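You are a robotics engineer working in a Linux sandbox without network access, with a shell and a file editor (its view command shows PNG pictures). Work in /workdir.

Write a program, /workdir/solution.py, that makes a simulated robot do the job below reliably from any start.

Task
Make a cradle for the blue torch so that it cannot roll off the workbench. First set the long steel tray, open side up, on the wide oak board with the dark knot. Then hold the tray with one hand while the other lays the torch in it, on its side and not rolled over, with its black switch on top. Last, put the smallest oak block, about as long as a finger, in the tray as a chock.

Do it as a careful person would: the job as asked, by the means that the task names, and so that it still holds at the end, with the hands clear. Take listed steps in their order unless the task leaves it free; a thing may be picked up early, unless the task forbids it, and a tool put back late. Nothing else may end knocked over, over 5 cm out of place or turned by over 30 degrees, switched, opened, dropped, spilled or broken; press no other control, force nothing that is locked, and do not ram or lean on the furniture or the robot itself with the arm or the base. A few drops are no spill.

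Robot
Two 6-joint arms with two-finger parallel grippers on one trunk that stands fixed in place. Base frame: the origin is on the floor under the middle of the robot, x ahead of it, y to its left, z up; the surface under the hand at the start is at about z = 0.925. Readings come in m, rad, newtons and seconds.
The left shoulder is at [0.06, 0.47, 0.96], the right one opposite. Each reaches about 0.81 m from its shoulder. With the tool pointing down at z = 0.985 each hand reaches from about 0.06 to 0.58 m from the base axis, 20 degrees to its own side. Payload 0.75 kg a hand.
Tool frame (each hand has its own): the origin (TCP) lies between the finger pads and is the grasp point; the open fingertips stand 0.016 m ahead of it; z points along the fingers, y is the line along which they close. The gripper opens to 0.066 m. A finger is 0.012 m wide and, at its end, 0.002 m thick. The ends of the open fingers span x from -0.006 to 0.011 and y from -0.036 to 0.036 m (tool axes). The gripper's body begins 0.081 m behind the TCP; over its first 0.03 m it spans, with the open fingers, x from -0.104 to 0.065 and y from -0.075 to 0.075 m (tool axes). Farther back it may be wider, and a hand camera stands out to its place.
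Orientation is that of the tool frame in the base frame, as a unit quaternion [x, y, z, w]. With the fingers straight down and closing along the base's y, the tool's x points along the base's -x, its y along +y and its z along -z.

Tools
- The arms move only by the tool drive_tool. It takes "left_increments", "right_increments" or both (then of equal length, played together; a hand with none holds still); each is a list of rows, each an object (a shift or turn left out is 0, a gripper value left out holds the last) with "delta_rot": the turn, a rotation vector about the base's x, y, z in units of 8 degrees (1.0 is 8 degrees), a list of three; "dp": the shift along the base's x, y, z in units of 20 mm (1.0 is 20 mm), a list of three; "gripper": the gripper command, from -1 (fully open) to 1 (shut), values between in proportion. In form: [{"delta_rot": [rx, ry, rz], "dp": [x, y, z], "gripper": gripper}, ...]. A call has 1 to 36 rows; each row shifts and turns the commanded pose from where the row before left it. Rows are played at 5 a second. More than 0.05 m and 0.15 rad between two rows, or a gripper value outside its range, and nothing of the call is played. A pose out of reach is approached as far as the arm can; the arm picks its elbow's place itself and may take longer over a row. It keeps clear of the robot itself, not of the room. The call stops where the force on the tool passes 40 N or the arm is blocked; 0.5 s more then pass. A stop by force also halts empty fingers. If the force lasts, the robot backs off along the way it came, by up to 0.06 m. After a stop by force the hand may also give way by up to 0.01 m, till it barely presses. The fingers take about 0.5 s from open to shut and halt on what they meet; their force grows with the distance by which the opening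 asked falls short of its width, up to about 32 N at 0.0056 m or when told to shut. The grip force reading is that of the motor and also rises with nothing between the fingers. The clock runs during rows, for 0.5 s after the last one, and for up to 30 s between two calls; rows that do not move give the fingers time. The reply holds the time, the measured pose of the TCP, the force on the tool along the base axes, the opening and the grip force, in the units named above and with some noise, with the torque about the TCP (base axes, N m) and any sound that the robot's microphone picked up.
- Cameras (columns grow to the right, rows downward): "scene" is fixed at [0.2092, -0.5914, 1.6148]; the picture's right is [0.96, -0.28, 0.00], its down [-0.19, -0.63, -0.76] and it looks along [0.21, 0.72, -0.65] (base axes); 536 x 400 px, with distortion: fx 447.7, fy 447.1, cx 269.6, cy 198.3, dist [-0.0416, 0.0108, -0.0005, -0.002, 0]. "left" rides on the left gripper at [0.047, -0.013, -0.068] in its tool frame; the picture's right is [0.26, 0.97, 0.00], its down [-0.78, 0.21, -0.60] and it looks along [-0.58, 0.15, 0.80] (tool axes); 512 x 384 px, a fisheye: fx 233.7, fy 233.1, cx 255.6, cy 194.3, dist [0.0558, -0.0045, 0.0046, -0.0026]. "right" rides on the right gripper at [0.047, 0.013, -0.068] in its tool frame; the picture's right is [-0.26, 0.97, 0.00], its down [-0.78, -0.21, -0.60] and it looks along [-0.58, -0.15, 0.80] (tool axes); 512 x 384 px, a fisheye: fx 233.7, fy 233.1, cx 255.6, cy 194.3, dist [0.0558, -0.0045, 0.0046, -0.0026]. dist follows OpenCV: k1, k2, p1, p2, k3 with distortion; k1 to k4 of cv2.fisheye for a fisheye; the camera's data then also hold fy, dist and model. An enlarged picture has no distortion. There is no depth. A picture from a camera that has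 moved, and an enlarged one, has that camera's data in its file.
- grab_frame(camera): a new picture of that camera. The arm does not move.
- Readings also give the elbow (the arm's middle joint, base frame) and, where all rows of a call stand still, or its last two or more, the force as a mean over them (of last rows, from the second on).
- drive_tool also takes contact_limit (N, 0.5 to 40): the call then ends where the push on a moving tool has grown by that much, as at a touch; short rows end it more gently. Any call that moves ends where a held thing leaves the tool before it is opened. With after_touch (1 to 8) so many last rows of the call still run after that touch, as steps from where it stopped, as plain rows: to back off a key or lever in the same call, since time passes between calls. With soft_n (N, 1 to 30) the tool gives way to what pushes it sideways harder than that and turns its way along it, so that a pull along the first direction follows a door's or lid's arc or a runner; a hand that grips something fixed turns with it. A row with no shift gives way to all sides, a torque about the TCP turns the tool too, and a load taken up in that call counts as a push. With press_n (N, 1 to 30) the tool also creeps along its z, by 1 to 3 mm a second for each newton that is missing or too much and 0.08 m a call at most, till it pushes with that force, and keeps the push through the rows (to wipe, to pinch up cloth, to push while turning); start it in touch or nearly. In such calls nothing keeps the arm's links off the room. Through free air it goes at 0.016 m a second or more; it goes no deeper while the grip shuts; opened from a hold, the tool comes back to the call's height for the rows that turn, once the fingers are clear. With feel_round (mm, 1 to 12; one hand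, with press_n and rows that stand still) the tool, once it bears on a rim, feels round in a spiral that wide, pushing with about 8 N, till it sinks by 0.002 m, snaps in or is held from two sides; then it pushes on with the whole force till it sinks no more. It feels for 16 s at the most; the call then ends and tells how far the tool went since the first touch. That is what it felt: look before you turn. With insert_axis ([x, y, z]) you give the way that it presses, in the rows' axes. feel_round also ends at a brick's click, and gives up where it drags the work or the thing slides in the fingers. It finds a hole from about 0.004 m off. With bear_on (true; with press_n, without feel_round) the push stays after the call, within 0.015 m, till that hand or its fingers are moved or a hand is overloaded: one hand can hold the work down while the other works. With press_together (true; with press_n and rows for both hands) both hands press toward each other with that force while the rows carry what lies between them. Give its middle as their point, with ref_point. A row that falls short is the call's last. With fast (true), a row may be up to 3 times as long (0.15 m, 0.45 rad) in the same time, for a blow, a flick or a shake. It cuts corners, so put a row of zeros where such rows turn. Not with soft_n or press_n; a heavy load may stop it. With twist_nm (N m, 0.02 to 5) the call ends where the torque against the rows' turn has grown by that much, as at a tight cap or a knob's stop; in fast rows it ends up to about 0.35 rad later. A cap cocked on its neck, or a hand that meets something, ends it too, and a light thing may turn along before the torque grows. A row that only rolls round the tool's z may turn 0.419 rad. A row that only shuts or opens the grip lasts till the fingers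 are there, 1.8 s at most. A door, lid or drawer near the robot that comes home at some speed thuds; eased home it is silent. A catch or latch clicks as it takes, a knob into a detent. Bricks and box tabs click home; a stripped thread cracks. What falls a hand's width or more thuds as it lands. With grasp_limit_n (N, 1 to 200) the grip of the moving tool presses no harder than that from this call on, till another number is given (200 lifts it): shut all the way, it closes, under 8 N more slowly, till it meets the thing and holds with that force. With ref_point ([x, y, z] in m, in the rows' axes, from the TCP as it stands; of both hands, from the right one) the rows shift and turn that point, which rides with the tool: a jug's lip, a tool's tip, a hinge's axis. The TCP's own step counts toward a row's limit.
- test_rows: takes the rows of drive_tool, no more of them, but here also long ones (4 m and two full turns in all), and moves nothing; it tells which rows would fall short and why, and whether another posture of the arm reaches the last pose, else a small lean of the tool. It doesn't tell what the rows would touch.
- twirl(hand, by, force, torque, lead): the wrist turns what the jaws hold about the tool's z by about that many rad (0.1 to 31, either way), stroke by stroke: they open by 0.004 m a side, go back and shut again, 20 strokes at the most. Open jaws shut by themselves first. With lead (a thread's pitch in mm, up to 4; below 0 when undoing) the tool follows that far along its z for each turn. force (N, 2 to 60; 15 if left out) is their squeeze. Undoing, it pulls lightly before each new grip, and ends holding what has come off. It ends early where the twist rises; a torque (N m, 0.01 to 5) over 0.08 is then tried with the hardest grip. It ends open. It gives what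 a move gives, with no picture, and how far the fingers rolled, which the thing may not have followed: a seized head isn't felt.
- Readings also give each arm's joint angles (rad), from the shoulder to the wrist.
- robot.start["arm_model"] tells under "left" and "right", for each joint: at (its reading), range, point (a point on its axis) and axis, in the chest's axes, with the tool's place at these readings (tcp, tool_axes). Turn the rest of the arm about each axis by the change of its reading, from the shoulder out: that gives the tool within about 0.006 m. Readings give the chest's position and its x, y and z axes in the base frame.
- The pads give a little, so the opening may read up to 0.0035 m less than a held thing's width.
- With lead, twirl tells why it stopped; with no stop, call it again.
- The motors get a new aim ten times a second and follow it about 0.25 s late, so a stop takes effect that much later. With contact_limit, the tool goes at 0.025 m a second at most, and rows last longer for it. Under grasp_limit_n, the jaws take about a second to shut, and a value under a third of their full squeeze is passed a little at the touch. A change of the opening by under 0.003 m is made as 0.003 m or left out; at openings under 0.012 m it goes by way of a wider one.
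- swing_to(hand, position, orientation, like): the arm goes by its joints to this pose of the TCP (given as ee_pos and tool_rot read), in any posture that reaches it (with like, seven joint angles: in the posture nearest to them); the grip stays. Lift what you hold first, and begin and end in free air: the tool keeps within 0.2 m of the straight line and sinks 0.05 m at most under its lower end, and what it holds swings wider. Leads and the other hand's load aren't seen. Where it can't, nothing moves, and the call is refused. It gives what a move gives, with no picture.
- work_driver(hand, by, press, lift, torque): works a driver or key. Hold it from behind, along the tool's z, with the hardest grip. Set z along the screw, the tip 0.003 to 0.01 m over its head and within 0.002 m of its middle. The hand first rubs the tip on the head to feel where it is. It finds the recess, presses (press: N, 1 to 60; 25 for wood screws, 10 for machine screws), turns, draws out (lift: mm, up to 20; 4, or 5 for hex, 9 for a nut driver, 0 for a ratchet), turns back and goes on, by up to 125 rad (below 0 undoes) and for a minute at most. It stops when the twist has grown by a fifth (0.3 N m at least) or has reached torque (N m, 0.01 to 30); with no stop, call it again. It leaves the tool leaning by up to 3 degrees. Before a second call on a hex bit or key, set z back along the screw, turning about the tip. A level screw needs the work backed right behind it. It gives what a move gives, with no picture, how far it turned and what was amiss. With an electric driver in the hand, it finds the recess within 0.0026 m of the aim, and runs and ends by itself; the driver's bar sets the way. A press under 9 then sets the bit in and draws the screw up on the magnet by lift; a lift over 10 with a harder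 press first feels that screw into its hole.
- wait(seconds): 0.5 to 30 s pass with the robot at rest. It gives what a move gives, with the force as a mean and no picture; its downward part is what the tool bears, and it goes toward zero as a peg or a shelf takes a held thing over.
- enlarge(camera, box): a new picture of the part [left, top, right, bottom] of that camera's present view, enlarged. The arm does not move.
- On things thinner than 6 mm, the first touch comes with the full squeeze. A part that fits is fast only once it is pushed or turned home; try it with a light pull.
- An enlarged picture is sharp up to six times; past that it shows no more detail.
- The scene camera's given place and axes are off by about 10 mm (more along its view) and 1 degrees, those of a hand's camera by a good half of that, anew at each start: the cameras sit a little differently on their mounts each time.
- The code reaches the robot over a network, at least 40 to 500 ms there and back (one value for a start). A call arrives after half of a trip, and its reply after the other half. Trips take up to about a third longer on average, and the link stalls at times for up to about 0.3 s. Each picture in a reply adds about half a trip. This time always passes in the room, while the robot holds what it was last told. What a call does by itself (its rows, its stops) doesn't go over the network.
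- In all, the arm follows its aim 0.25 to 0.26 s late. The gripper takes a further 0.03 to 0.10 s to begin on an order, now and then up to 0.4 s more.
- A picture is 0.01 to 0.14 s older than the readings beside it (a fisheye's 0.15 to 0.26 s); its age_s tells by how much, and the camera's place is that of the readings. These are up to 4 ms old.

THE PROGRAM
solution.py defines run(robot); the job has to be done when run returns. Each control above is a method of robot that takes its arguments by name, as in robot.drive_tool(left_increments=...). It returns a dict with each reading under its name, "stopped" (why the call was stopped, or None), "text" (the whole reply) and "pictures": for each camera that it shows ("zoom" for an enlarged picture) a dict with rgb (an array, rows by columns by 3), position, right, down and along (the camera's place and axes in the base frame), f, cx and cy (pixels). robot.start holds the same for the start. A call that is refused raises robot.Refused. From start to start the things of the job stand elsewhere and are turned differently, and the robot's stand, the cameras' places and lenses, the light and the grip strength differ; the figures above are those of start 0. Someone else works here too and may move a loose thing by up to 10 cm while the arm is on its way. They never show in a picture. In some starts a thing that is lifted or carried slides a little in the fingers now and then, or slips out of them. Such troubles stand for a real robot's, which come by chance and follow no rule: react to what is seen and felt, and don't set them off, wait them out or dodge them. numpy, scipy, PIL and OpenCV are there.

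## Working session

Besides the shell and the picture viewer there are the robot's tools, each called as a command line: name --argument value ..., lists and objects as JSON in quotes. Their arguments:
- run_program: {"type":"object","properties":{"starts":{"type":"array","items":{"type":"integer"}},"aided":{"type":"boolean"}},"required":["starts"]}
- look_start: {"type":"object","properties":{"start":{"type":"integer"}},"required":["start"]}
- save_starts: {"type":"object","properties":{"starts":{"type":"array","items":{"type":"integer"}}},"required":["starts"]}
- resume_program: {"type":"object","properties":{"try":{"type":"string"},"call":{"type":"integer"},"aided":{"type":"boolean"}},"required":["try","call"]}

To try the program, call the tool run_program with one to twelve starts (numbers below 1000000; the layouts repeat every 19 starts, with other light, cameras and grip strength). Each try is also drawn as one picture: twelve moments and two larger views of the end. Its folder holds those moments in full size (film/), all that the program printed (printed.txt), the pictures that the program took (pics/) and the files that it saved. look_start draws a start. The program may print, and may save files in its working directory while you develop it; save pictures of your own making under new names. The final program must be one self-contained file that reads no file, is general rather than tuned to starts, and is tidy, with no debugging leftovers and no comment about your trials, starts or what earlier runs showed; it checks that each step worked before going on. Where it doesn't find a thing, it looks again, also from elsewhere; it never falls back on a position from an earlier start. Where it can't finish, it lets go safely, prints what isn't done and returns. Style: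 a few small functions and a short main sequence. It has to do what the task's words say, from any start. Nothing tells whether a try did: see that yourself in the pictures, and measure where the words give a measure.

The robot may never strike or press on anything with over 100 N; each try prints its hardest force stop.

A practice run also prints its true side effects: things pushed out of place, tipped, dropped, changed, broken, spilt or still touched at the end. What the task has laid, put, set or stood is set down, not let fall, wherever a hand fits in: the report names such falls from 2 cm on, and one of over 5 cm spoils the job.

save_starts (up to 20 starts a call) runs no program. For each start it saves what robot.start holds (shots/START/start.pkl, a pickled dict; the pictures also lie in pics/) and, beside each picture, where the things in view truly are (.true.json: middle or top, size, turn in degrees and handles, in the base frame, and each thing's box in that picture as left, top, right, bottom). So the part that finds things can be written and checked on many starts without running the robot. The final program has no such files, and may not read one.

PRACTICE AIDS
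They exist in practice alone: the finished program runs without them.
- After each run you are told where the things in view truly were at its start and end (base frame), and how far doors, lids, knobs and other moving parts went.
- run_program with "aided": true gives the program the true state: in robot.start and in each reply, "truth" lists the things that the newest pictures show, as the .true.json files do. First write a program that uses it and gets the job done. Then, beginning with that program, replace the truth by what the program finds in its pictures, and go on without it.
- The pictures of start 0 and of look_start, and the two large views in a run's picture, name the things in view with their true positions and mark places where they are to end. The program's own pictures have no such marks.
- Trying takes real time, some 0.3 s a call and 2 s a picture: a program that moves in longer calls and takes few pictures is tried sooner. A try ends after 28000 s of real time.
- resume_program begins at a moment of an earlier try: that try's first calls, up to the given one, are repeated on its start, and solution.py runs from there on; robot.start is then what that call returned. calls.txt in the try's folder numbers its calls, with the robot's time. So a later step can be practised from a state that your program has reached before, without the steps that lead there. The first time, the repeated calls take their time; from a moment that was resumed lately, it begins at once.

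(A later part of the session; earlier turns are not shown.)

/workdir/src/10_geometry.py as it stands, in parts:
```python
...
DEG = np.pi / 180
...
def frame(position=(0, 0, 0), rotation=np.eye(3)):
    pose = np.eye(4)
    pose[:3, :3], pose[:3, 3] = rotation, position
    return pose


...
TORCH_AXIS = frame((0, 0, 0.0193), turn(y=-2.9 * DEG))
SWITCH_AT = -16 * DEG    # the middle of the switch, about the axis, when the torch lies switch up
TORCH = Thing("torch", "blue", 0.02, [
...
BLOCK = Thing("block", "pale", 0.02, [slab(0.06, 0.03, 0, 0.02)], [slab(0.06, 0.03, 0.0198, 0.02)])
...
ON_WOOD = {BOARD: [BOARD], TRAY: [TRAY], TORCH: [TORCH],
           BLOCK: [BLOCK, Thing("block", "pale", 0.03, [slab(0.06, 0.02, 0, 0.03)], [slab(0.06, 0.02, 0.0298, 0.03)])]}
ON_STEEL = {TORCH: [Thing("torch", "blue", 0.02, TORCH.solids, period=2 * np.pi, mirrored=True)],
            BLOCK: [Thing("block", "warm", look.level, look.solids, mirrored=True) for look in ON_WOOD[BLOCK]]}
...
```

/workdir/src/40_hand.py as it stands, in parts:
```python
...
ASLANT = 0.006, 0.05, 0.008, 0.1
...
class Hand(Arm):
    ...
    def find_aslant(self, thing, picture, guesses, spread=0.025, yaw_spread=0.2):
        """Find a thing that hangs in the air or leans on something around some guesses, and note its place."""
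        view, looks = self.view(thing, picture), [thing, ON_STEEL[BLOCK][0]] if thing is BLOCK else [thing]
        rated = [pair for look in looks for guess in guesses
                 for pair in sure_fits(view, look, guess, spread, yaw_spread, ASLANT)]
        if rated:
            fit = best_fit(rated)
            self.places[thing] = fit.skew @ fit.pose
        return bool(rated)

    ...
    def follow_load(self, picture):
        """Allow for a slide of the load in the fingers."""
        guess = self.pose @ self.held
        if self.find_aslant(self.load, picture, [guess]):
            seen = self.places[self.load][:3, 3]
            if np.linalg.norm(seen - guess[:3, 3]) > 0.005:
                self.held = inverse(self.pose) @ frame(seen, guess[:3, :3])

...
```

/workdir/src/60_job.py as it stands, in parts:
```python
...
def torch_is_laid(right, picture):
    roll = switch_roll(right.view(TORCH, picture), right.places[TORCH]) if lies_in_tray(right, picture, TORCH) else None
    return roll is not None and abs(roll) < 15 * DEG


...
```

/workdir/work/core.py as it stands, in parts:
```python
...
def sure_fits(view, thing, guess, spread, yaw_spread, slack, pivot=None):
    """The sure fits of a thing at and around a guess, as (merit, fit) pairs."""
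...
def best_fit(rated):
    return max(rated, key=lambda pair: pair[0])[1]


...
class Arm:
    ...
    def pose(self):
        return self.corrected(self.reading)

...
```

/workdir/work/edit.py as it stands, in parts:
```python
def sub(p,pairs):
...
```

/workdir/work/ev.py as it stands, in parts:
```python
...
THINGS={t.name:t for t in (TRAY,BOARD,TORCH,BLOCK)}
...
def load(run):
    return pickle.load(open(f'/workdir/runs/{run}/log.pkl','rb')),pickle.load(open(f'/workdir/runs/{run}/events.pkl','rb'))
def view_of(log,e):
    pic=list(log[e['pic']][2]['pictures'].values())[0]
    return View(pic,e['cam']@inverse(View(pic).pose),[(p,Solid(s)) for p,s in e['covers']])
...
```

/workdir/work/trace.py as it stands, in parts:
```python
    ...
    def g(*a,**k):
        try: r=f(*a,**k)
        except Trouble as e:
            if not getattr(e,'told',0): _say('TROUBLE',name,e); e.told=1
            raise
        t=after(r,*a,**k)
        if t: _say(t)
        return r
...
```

View /workdir/work/s.png

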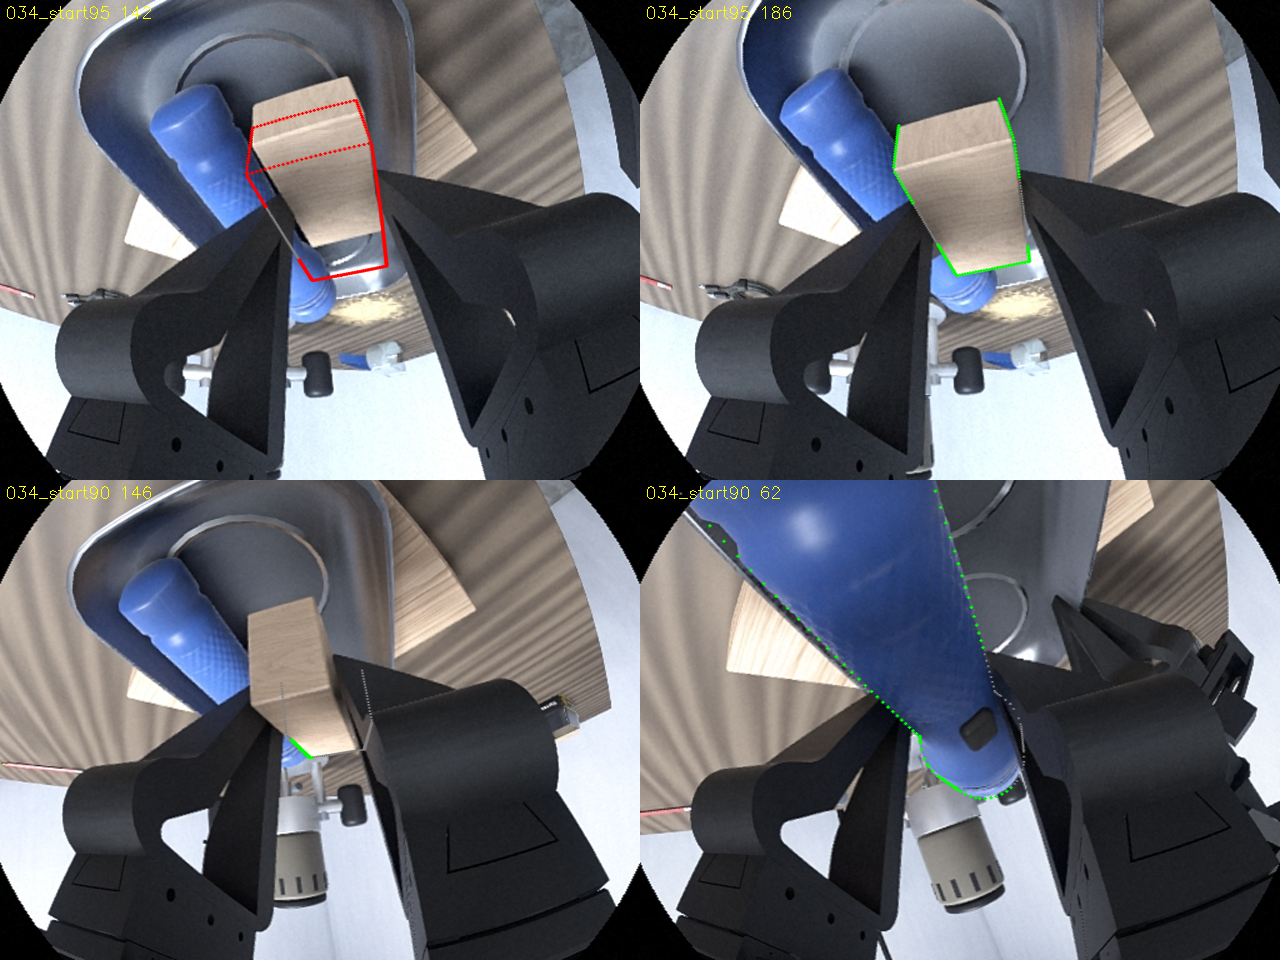

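```bash
cd /workdir && cat > work/p1.py <<'EOF'
import sys; sys.path.insert(0,'work')
from edit import sub
sub('src/40_hand.py', [
("[thing, ON_STEEL[BLOCK][0]] if thing is BLOCK else [thing]","ON_WOOD[thing] + ON_STEEL[thing] if thing is BLOCK else [thing]"),
('''        if self.find_aslant(self.load, picture, [guess]):
            seen = self.places[self.load][:3, 3]
            if np.linalg.norm(seen - guess[:3, 3]) > 0.005:
''','''        if self.find_aslant(self.load, picture, [guess, frame(0.012 * self.pose[:3, 2]) @ guess], 0.015):
            seen = self.places[self.load][:3, 3]
            if 0.005 < np.linalg.norm(seen - guess[:3, 3]) < 0.025:
'''),
])
sub('src/10_geometry.py', [("SWITCH_AT = -16 * DEG","SWITCH_AT = -20 * DEG")])
sub('src/60_job.py', [("abs(roll) < 15 * DEG","abs(roll) < 17 * DEG")])
EOF
python3 work/p1.py; python3 work/build.py; cd work; cat > t_air.py <<'EOF'
"""replay in-hand fits: new shift against the truth's (offset from last flat find removed)"""
from ev import *
import glob,re,os,sys
from multiprocessing import Pool
def one(d):
    run=os.path.basename(d); log,E=load(run); tr=open(d+'/trace.txt').read().split('\n'); seen=set(); out=[]
    for e in E:
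        if e['thing'] in('torch','block') and e['pivot'] is None and e['spread']<.03 and e['n'] not in seen and log[e['pic']-1][2].get('right_finger_force',0)>10:
            seen.add(e['n']); v=view_of(log,e); r=log[e['pic']-1][2]; th=THINGS[e['thing']]; g=e['guess']
            z=Rotation.from_quat(r['right_tool_rot']).as_matrix()[:,2]
            looks=ON_WOOD[th]+ON_STEEL[th] if th is BLOCK else [th]
            rated=[p for look in looks for gg in (g,frame(.012*z)@g) for p in sure_fits(v,look,gg,.015,.2,ASLANT)]
            old=[x for x in E if x['n']==e['n'] and x['thing']==e['thing'] and x['fit'] is not None]
            o=(max(old,key=lambda x:x['merit'])['fit']-g)[:3,3]*1000 if old else None
            f=best_fit(rated) if rated else None; s=f and ((f.skew@f.pose)-g)[:3,3]*1000
            if f is None or o is None or np.linalg.norm(s)>5 or np.linalg.norm(o)>5:
                l=[l for l in tr if l.startswith(f"[{e['n']}] r aslant")][0]
                out.append(f"{run} {e['n']} {e['thing']} old {o} new {s} {f and round(f.matched,2)} g {g[:3,3]*1000} T({l.split('T(')[1]}")
    return out,len(seen)
if __name__=='__main__':
    n=0
    for o,k in Pool(4).map(one,sorted(sum([glob.glob(f'/workdir/runs/{a}_*') for a in sys.argv[1:]],[]))):
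        n+=k
        for l in o: print(l)
    print(n)
EOF
time python3 t_air.py 031 034
```

```text
031_start67 262 block old None new None None g [ 538.7 -223.9  971.1] T(0.546,-0.236,z0.969 y162 t11)
031_start78 165 torch old [4.9 3.6 1.4] new [4.9 3.6 1.4] 0.46 g [ 432.4  -49.7 1011.4] T(0.432,-0.046,z1.009 y51 t1)
031_start78 265 block old [-2.8 -2.7 -6.4] new [-0.4 -0.5 -7.4] 0.61 g [ 368.1  -58.7 1006.5] T(0.368,-0.054,z0.995 y-131 t4)
031_start80 102 torch old [ 3.7  6.  -2.4] new [-1.1  1.  -1.7] 0.53 g [ 457.2 -144.1  996.5] T(0.461,-0.151,z0.987 y48 t91)
031_start80 221 torch old [ 6.   4.9 -0.8] new [ 1.1  1.6 -0.4] 0.6 g [ 451.8 -157.2  978.9] T(0.460,-0.167,z0.960 y39 t157)
031_start80 312 torch old [5.1 4.1 0.3] new [4.9 4.1 0.3] 0.59 g [ 448.2 -159.1  993.5] T(0.456,-0.172,z0.986 y41 t86)
031_start80 367 torch old [ 6.5  4.4 -0.2] new [0.5 0.7 0.3] 0.57 g [ 445.3 -159.   997.9] T(0.454,-0.172,z0.991 y41 t86)
031_start81 191 torch old None new None None g [ 463.6   25.6 1006.9] T(0.457,0.025,z1.006 y44 t3)
031_start83 310 block old [-0.5 -1.6 -8.4] new [-0.2 -1.3 -8.4] 0.61 g [ 430.6   11.8 1010.9] T(0.426,0.017,z0.998 y-139 t8)
031_start84 67 torch old [ -8.7 -11.5   2.9] new [ -8.7 -11.6   2.9] 0.33 g [ 474.2  -36.5 1010.1] T(0.473,-0.033,z1.008 y52 t3)
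031_start85 126 torch old [2.3 5.  0.3] new [4.8 6.6 0. ] 0.51 g [ 417.  -232.5  982.7] T(0.416,-0.228,z0.980 y50 t3)
034_start83 66 torch old None new None None g [ 495.7   11.4 1006.4] T(0.488,0.015,z1.004 y43 t3)
034_start87 88 torch old [6.9 4.3 1.2] new [6.2 3.7 1.3] 0.52 g [ 427.7 -286.   987.6] T(0.426,-0.279,z0.985 y42 t3)
034_start87 164 block old [11.4  0.5  2.4] new [ 9.  -4.6 -6.6] 0.68 g [ 681.8 -291.3  975.1] T(0.680,-0.279,z0.974 y2 t8)
034_start89 113 torch old None new None None g [ 503.7   12.9 1012.4] T(0.493,0.023,z1.010 y45 t10)
034_start90 146 block old [24.  22.2  1.1] new [-1.6 -1.2 -0.5] 0.52 g [ 411.    31.8 1012.9] T(0.407,0.034,z1.008 y-139 t90)
034_start91 89 block old [6.6 5.3 0.3] new [6.5 5.2 0.3] 0.46 g [ 538.2 -222.1  967.6] T(0.539,-0.218,z0.960 y43 t12)
034_start93 77 torch old [ 4.9  5.7 -1.2] new [ 0.8  2.8 -0.5] 0.53 g [ 416.5 -113.8  976.3] T(0.412,-0.113,z0.974 y45 t2)
034_start93 107 torch old [-1.4 -0.9  1.5] new [ 5.6  5.3 -0.1] 0.5 g [ 408.9 -119.7  971.5] T(0.406,-0.119,z0.968 y44 t2)
034_start93 135 torch old [0.7 0.2 1.2] new [7.4 3.8 0.3] 0.5 g [ 411.8 -111.3  969.5] T(0.408,-0.111,z0.968 y30 t1)
034_start94 102 block old [ 4.7 -1.8  1.2] new [ 4.7 -1.8  1.2] 0.68 g [ 459.8 -201.6  968.5] T(0.452,-0.204,z0.965 y138 t7)
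034_start95 105 torch old [-6.  -9.5  4. ] new [-11.4 -15.1   3.7] 0.32 g [ 468.9  -46.9 1004.6] T(0.478,-0.052,z1.003 y53 t6)
034_start95 142 block old None new [ -2.9  -2.6 -11.6] 0.71 g [ 409.3  -44.  1009.4] T(0.418,-0.046,z0.993 y-129 t4)
80
real	0m49.124s
user	1m30.871s
sys	0m2.559s
```

```bash
cd /workdir && ls && wc -l src/*.py
```

```text
__pycache__
pics
runs
shots
solution.py
src
start0
work
  192 src/10_geometry.py
  179 src/20_vision.py
  174 src/30_arm.py
  253 src/40_hand.py
  148 src/50_plan.py
  167 src/60_job.py
 1113 total
```

```bash
cd /workdir && cat src/10_geometry.py src/20_vision.py
```

```text
"""Cradle a torch: tray onto the board, torch into the held tray, block beside it.

Things are found by fitting their outlines in the pictures. Each hand steers by its
own camera, because the arm's readings are several millimetres and degrees off.
"""
import contextlib
import itertools

import cv2
import numpy as np
from scipy.spatial import ConvexHull
from scipy.spatial.transform import Rotation

DEG = np.pi / 180
UP = np.array([0.0, 0.0, 1.0])
BENCH_Z = 0.925


class Trouble(Exception):
    """A step did not work."""


# ---------------------------------------------------------------- geometry

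def turn(x=0.0, y=0.0, z=0.0):
    """The rotation matrix of a rotation vector."""
    return cv2.Rodrigues(np.array([x, y, z], float))[0]


def turn_vector(matrix):
    return Rotation.from_matrix(matrix).as_rotvec()


def frame(position=(0, 0, 0), rotation=np.eye(3)):
    pose = np.eye(4)
    pose[:3, :3], pose[:3, 3] = rotation, position
    return pose


def flat(x, y, z, yaw):
    return frame((x, y, z), turn(z=yaw))


def inverse(pose):
    return frame(-pose[:3, :3].T @ pose[:3, 3], pose[:3, :3].T)


def apply(pose, points):
    return np.asarray(points, float) @ pose[:3, :3].T + pose[:3, 3]


def raised(pose, height):
    return frame(height * UP) @ pose


def about(point, rotation):
    """The motion that turns things about a point."""
    return frame(point - rotation @ point, rotation)


def apart(a, b):
    """How far two poses are apart, a degree counting as 1.5 mm."""
    gap = inverse(a) @ b
    return max(np.linalg.norm(gap[:3, 3]), 0.086 * np.linalg.norm(turn_vector(gap[:3, :3])))


def yaw_of(pose):
    return np.arctan2(pose[1, 0], pose[0, 0])


def levelled(pose, height):
    return flat(*pose[:2, 3], height, yaw_of(pose))


def is_level(pose):
    return pose[2, 2] > 1 - 1e-9


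def wrap(angle, period=2 * np.pi):
    return (angle + period / 2) % period - period / 2


def unit(vectors):
    return vectors / (np.linalg.norm(vectors, axis=-1, keepdims=True) + 1e-12)


def corners(xs, ys, zs):
    return np.array(list(itertools.product(xs, ys, zs)), float)


class Solid:
    """A convex body, given by points on it."""

    def __init__(self, *points):
        self.points = np.vstack(points)
        hull = ConvexHull(self.points)
        self.planes = hull.equations
        self.faces = np.c_[np.repeat(np.arange(len(hull.simplices)), 3), hull.neighbors.ravel()]
        self.edges = hull.simplices[:, [[1, 2], [0, 2], [0, 1]]].reshape(-1, 2)

    def outline(self, eye, step):
        """Points on the outline seen from the eye, with their tangents and outward normals."""
        front = (self.planes[:, :3] @ eye + self.planes[:, 3] > 0)[self.faces]
        start, end = self.points[self.edges[front[:, 0] & ~front[:, 1]].T]
        lengths = np.linalg.norm(end - start, axis=1)
        ends = np.cumsum(lengths)
        along = np.arange(step / 2, lengths.sum(), step)
        edge = np.searchsorted(ends, along)
        tangents = unit(end - start)[edge]
        points = end[edge] - tangents * (ends[edge] - along)[:, None]
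        normals = unit(np.cross(tangents, points - eye))
        normals *= np.sign(np.sum(normals * (points - self.points.mean(0)), 1))[:, None]
        return np.stack([points, tangents, normals])

    def hides(self, eye, points, margin, near=0.0, far=1.0):
        """Whether the rays from the eye (at 0) to the points (at 1) pass through the body between near and far."""
        slope = (points - eye) @ self.planes[:, :3].T + 1e-12
        crossing = (margin - self.planes[:, :3] @ eye - self.planes[:, 3]) / slope
        enters = np.where(slope < 0, crossing, 0).max(-1)
        leaves = np.where(slope > 0, crossing, far).min(-1)
        return np.maximum(enters, near) < np.minimum(leaves, far)

    def distance(self, points):
        """How far the points lie outside the body, at least."""
        return (points @ self.planes[:, :3].T + self.planes[:, 3]).max(-1)


def rounded_ring(length, width, radius, z):
    angles = (np.linspace(0, 1, 6) + np.arange(4)[:, None]) * np.pi / 2
    centres = np.array([[1, 1], [-1, 1], [-1, -1], [1, -1]]) * [length / 2 - radius, width / 2 - radius]
    ring = centres[:, None] + radius * np.stack([np.cos(angles), np.sin(angles)], -1)
    return np.c_[ring.reshape(-1, 2), np.full(angles.size, z)]


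def lathe(*profile):
    """Points on a body of revolution about x, from (x, radius) pairs."""
    angles = np.arange(24) * np.pi / 12
    return np.array([[x, r * np.cos(a), r * np.sin(a)] for x, r in profile for a in angles])


def slab(length, width, bottom, top):
    return Solid(corners((-length / 2, length / 2), (-width / 2, width / 2), (bottom, top)))


# ---------------------------------------------------------------- the things

class Thing:
    """A thing's shape, lying along x with its foot at the origin, and how it shows."""

    def __init__(self, name, cue, level, solids, faces=(), period=np.pi, mirrored=False):
        self.name, self.cue, self.level, self.period = name, cue, level, period
        self.solids, self.faces, self.mirrored = solids, faces, mirrored
        self.radius = max(np.linalg.norm(s.points[:, :2], axis=1).max() for s in solids)

    def outline(self, pose, eye, whole=True):
        """Outline points, tangents and normals; unless whole, only those of its bright faces."""
        eye = apply(inverse(pose), eye)
        parts = [face.outline(eye, self.radius / 30) for face in self.faces]
        for solid in self.solids if whole or not parts else ():
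            part = solid.outline(eye, self.radius / 30)
            for other in self.solids:
                if other is not solid:
                    part = part[:, ~other.hides(eye, part[0], -0.0003, far=9)]
            parts.append(part)
        outline = np.concatenate(parts, 1) @ pose[:3, :3].T
        points, tangents, normals = outline[:, outline[2, :, 2] > -0.3] if self.mirrored else outline
        return points + pose[:3, 3], tangents, normals


TORCH_AXIS = frame((0, 0, 0.0193), turn(y=-2.9 * DEG))
SWITCH_AT = -20 * DEG    # the middle of the switch, about the axis, when the torch lies switch up
TORCH = Thing("torch", "blue", 0.02, [
    Solid(apply(TORCH_AXIS, lathe((-0.0825, 0.013), (-0.0805, 0.015), (0.024, 0.015)))),
    Solid(apply(TORCH_AXIS, lathe((0.021, 0.015), (0.042, 0.022), (0.0825, 0.022))))], period=2 * np.pi)
TRAY = Thing("tray", "steel", 0.023, [
    Solid(rounded_ring(0.225, 0.125, 0.036, 0.0232), rounded_ring(0.207, 0.107, 0.027, 0.002))])
TRAY_WALLS = [Solid(corners((-0.11, 0.11), (side * 0.0525, side * 0.1), [0.002]),
                    corners((-0.11, 0.11), (side * 0.0615, side * 0.1), [0.0232])) for side in (-1, 1)]
BOARD = Thing("board", "pale", 0.038, [slab(0.2, 0.14, 0, 0.038)], [slab(0.2, 0.14, 0.0378, 0.038)])
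BLOCK = Thing("block", "pale", 0.02, [slab(0.06, 0.03, 0, 0.02)], [slab(0.06, 0.03, 0.0198, 0.02)])
# How each thing may look: the block can stand on its edge, and the steel mirrors the lower edges of what lies in it.
ON_WOOD = {BOARD: [BOARD], TRAY: [TRAY], TORCH: [TORCH],
           BLOCK: [BLOCK, Thing("block", "pale", 0.03, [slab(0.06, 0.02, 0, 0.03)], [slab(0.06, 0.02, 0.0298, 0.03)])]}
ON_STEEL = {TORCH: [Thing("torch", "blue", 0.02, TORCH.solids, period=2 * np.pi, mirrored=True)],
            BLOCK: [Thing("block", "warm", look.level, look.solids, mirrored=True) for look in ON_WOOD[BLOCK]]}
BOARD_Z = BENCH_Z + 0.038
FLOOR = 0.004    # the tray's floor above its foot


def rolled(angle):
    """The turn of the torch about its own axis."""
    return TORCH_AXIS @ frame(rotation=turn(x=angle)) @ inverse(TORCH_AXIS)

# ---------------------------------------------------------------- seeing

def sample(image, pixels):
    pixels = pixels.astype(np.float32)
    return cv2.remap(image, pixels[..., 0], pixels[..., 1], cv2.INTER_LINEAR, borderMode=cv2.BORDER_REPLICATE)


class View:
    """A picture, the correction of its camera's pose, and the (pose, solid) pairs in the way."""

    def __init__(self, picture, correction=np.eye(4), covers=()):
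        self.picture, self.covers = picture, list(covers)
        axes = np.transpose([picture["right"], picture["down"], picture["along"]])
        self.pose = correction @ frame(picture["position"], axes)
        red, green, blue = cv2.split(cv2.GaussianBlur(picture["rgb"].astype(np.float32), (0, 0), 0.7))
        cool = (blue - red) / (blue + red + 20)
        bench = corners(np.arange(0.3, 0.8, 0.015), np.arange(-0.4, 0.5, 0.015), [BENCH_Z])
        bench = bench[self.shows(bench)]
        cool -= np.percentile(sample(cool, self.project(bench)[None]) if len(bench) else cool, 30)
        # Each cue is higher on its thing than around it; a step of 1 is a faint edge.
        self.cues = {"blue": np.clip(cool, 0.1, 0.35) / 0.04, "steel": np.clip(cool, -0.01, 0.22) / 0.022,
                     "pale": np.log(blue + 15) / 0.1, "dark": -np.clip(green, 60, 110) / 12}
        self.cues["warm"] = -self.cues["steel"]
        self.wood = ((cool < 0.055) | (red > 215)).astype(np.float32)

    @property
    def eye(self):
        return self.pose[:3, 3]

    def project(self, points):
        lens = self.picture
        x, y, z = np.moveaxis(apply(inverse(self.pose), points), -1, 0)
        if lens.get("model") == "fisheye":
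            radius = np.hypot(x, y) + 1e-12
            angle = np.minimum(np.arctan2(radius, z), 1.5)
            scale = angle * np.polyval([*lens["dist"][::-1], 1], angle ** 2) / radius
            x, y = x * scale, y * scale
        else:
            x, y = x / np.maximum(z, 1e-3), y / np.maximum(z, 1e-3)
            k1, k2, p1, p2, k3 = lens.get("dist", np.zeros(5))
            r2 = np.minimum(x * x + y * y, 1.5)
            scale = np.polyval([k3, k2, k1, 1], r2)
            x, y = (x * scale + 2 * p1 * x * y + p2 * (r2 + 2 * x * x),
                    y * scale + 2 * p2 * x * y + p1 * (r2 + 2 * y * y))
        return np.stack([lens["cx"] + lens["f"] * x, lens["cy"] + lens.get("fy", lens["f"]) * y], -1)

    def shows(self, points):
        """Whether the points lie in the picture, with nothing known in front of them."""
        lens, pixels = self.picture, self.project(points)
        shown = np.all((pixels > 3) & (pixels < np.array(lens["rgb"].shape[1::-1]) - 4), -1)
        if lens.get("model") == "fisheye":
            shown &= np.linalg.norm(pixels - [lens["cx"], lens["cy"]], axis=-1) < 1.11 * lens["f"]
        near = 0.02 / np.linalg.norm(points - self.eye, axis=-1)    # what is right at the lens does not show
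        for pose, solid in self.covers:
            local = inverse(pose)
            shown &= ~solid.hides(apply(local, self.eye), apply(local, points), 0.0015, near)
        return shown

    def edges(self, cue, points, tangents, normals, reach):
        """For each outline point the best edge within reach pixels: place, normal, strength."""
        pixels = self.project(points)
        along = unit(self.project(points + 1e-4 * tangents) - pixels)
        across = along[:, ::-1] * [1, -1]
        across *= np.sign(np.sum(across * (self.project(points + 1e-4 * normals) - pixels), 1))[:, None]
        span = 4 if reach > 4 else 3
        steps = np.arange(-2 * reach - span, 2 * reach + span + 1) / 2
        lines = pixels[:, None] + steps[:, None] * across[:, None]
        profiles = np.mean([sample(self.cues[cue], lines + k * along[:, None]) for k in (-1.5, 0, 1.5)], 0)
        drops, steps = profiles[:, :-2 * span] - profiles[:, 2 * span:], steps[span:-span]
        best = np.clip(np.argmax(drops * np.exp(-0.3 * (steps / reach) ** 2), 1), 1, len(steps) - 2)
        before, peak, after = (drops[np.arange(len(best)), best + k] for k in (-1, 0, 1))
        shift = np.clip((before - after) / np.minimum(2 * (before - 2 * peak + after), -1e-9), -1, 1)
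        return pixels + across * (steps[best] + shift / 2)[:, None], across, peak


def search(view, thing, guess, spread, yaw_spread, count=3):
    """The flat poses around a guess at which the picture best matches the thing's outline."""
    cell = max(thing.radius / 45, 0.002, max(spread) / 200)
    blur, rim = 1.6, int(1.4 * thing.radius / cell) + 4
    height = guess[2, 3] + thing.level
    xs, ys = (np.arange(-int(s / cell) - rim, int(s / cell) + rim + 1) * cell for s in spread)
    grid = np.stack(np.meshgrid(guess[0, 3] + xs, guess[1, 3] + ys, height), -1)[:, :, 0]
    pixels = view.project(grid)
    slope = -np.array(np.gradient(cv2.GaussianBlur(sample(view.cues[thing.cue], pixels), (0, 0), blur))[::-1])
    slope *= view.shows(grid) / np.sqrt(np.sum(slope ** 2, 0) + (0.6 / blur) ** 2)
    if thing.cue == "pale":
        slope *= cv2.erode(sample(view.wood, pixels), np.ones((3, 3)))
    step = 2.5 * cell / thing.radius
    yaws = yaw_of(guess) + step * np.arange(-int(yaw_spread / step), int(yaw_spread / step) + 1)
    scores = []
    for yaw in yaws:
        points, _, normals = thing.outline(flat(*guess[:3, 3], yaw), view.eye, whole=False)
        shadow = view.eye + (points - view.eye) * (height - view.eye[2]) / (points[:, 2:] - view.eye[2])
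        columns, rows = np.clip(np.rint((shadow - guess[:3, 3])[:, :2] / cell).astype(int), -rim, rim).T + rim
        score = 0
        for component, weights in zip(slope, unit(normals[:, :2]).T):
            stencil = np.zeros((2 * rim + 1, 2 * rim + 1), np.float32)
            np.add.at(stencil, (rows, columns), weights / len(points))
            score = score + cv2.matchTemplate(component.astype(np.float32), stencil, cv2.TM_CCORR)
        scores.append(score)
    scores, found, near = np.array(scores), [], int(0.012 / cell)
    for _ in range(count):
        k, row, column = np.unravel_index(np.argmax(scores), scores.shape)
        found.append((scores[k, row, column], flat(*grid[row + rim, column + rim, :2], guess[2, 3], yaws[k])))
        alike = np.abs(wrap(yaws - yaws[k], thing.period)) < 0.5
        scores[alike, max(row - near, 0):row + near + 1, max(column - near, 0):column + near + 1] = -1
    return found


class Fit:
    """A thing's outline fitted to a picture, starting from a guess.

    The guess may slide and turn flat (giving pose), and then rise and tilt (by skew) about
    the pivot or else about itself. slack holds the likely sizes of the slide, turn, rise and tilt.
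    """

    def __init__(self, view, thing, guess, slack, pivot=None, reaches=(14, 8, 5, 3, 3)):
        def unpack(x):
            return (frame((x[0], x[1], 0)) @ about(guess[:3, 3], turn(z=x[2])),
                    raised(about(guess[:3, 3] if pivot is None else pivot, turn(x[4], x[5])), x[3]))

        def misses(x):
            slide, skew = unpack(x * scale)
            return np.sum((view.project(apply(skew @ slide, points)) - pixels) * across, 1)

        scale, x = np.array(slack)[[0, 0, 1, 2, 3, 3]], np.zeros(6)
        self.pose, self.skew, self.matched, self.support, self.sure = guess, np.eye(4), 0.0, 0.0, False
        for reach in reaches:
            slide, skew = unpack(x * scale)
            outline = np.array(thing.outline(skew @ slide @ guess, view.eye))
            shown = view.shows(outline[0]) if outline.size else np.zeros(0, bool)
            if shown.sum() < 12:
                return
            pixels, across, strength = view.edges(thing.cue, *outline[:, shown], reach)
            pixels, across = pixels[strength > 1], across[strength > 1]
            points = apply(inverse(skew @ slide), outline[0, shown][strength > 1])
            for _ in range(4):
                miss = misses(x)
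                slopes = np.transpose([(misses(x + 1e-3 * e) - miss) / 1e-3 for e in np.eye(6)])
                weighted = slopes.T * 0.25 / (1 + (miss / max(reach / 3, 1)) ** 2) ** 2
                x = x - np.linalg.solve(weighted @ slopes + np.eye(6), weighted @ miss + x)
        slide, self.skew = unpack(x * scale)
        self.pose = slide @ guess
        good = np.sum(np.abs(misses(x)) < 1.5)
        self.matched, self.support = good / len(shown), good / shown.sum()
        self.strain = np.linalg.norm(x[3:])
        self.sure = self.matched > (0.15 if thing is TRAY else 0.25) and self.support > 0.66 and self.strain < 4


def sure_fits(view, thing, guess, spread, yaw_spread, slack, pivot=None):
    """The sure fits of a thing at and around a guess, as (merit, fit) pairs."""
    found = search(view, thing, guess, (spread, spread), yaw_spread)
    tilt = inverse(levelled(guess, guess[2, 3])) @ guess
    starts = [(found[0][0], guess)] + [(score, pose @ tilt) for score, pose in found]
    fits = [(score, Fit(view, thing, pose, slack, pivot)) for score, pose in starts]
    return [(score + fit.matched - 0.03 * fit.strain - 0.1 * np.linalg.norm((fit.pose - guess)[:2, 3]) / spread, fit)
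            for score, fit in fits if fit.sure]


def best_fit(rated):
    return max(rated, key=lambda pair: pair[0])[1]


def switch_roll(view, pose):
    """By how much the torch is rolled about its axis, as its switch shows; None if that is out of sight."""
    axis = pose @ TORCH_AXIS
    _, y, z = apply(inverse(axis), view.eye)
    angles, xs = np.arctan2(-y, z) + np.arange(-50, 51, 2) * DEG, np.arange(-0.01, 0.028, 0.002)
    points = apply(axis, 0.0168 * np.c_[0 * angles, -np.sin(angles), np.cos(angles)] + corners(xs, [0], [0])[:, None])
    shown, pixels = view.shows(points), view.project(points)
    if not shown.any():
        return None
    blue = sample(view.picture["rgb"][..., 2].astype(np.float32), pixels)
    black = shown & (sample(view.cues["blue"], pixels) < 7.5) & (blue < 0.75 * np.percentile(blue[shown], 75))
    rolls = np.arctan2(-y, z) + np.arange(-70, 71) * DEG
    votes = (np.abs(xs[:, None] - xs) < 0.007) @ (2.0 * black - shown) @ (np.abs(angles[:, None] - rolls) < 19.5 * DEG)
    votes = votes.max(0)
    return wrap(rolls[votes == votes.max()].mean() - SWITCH_AT) if votes.max() > 18 else None
```

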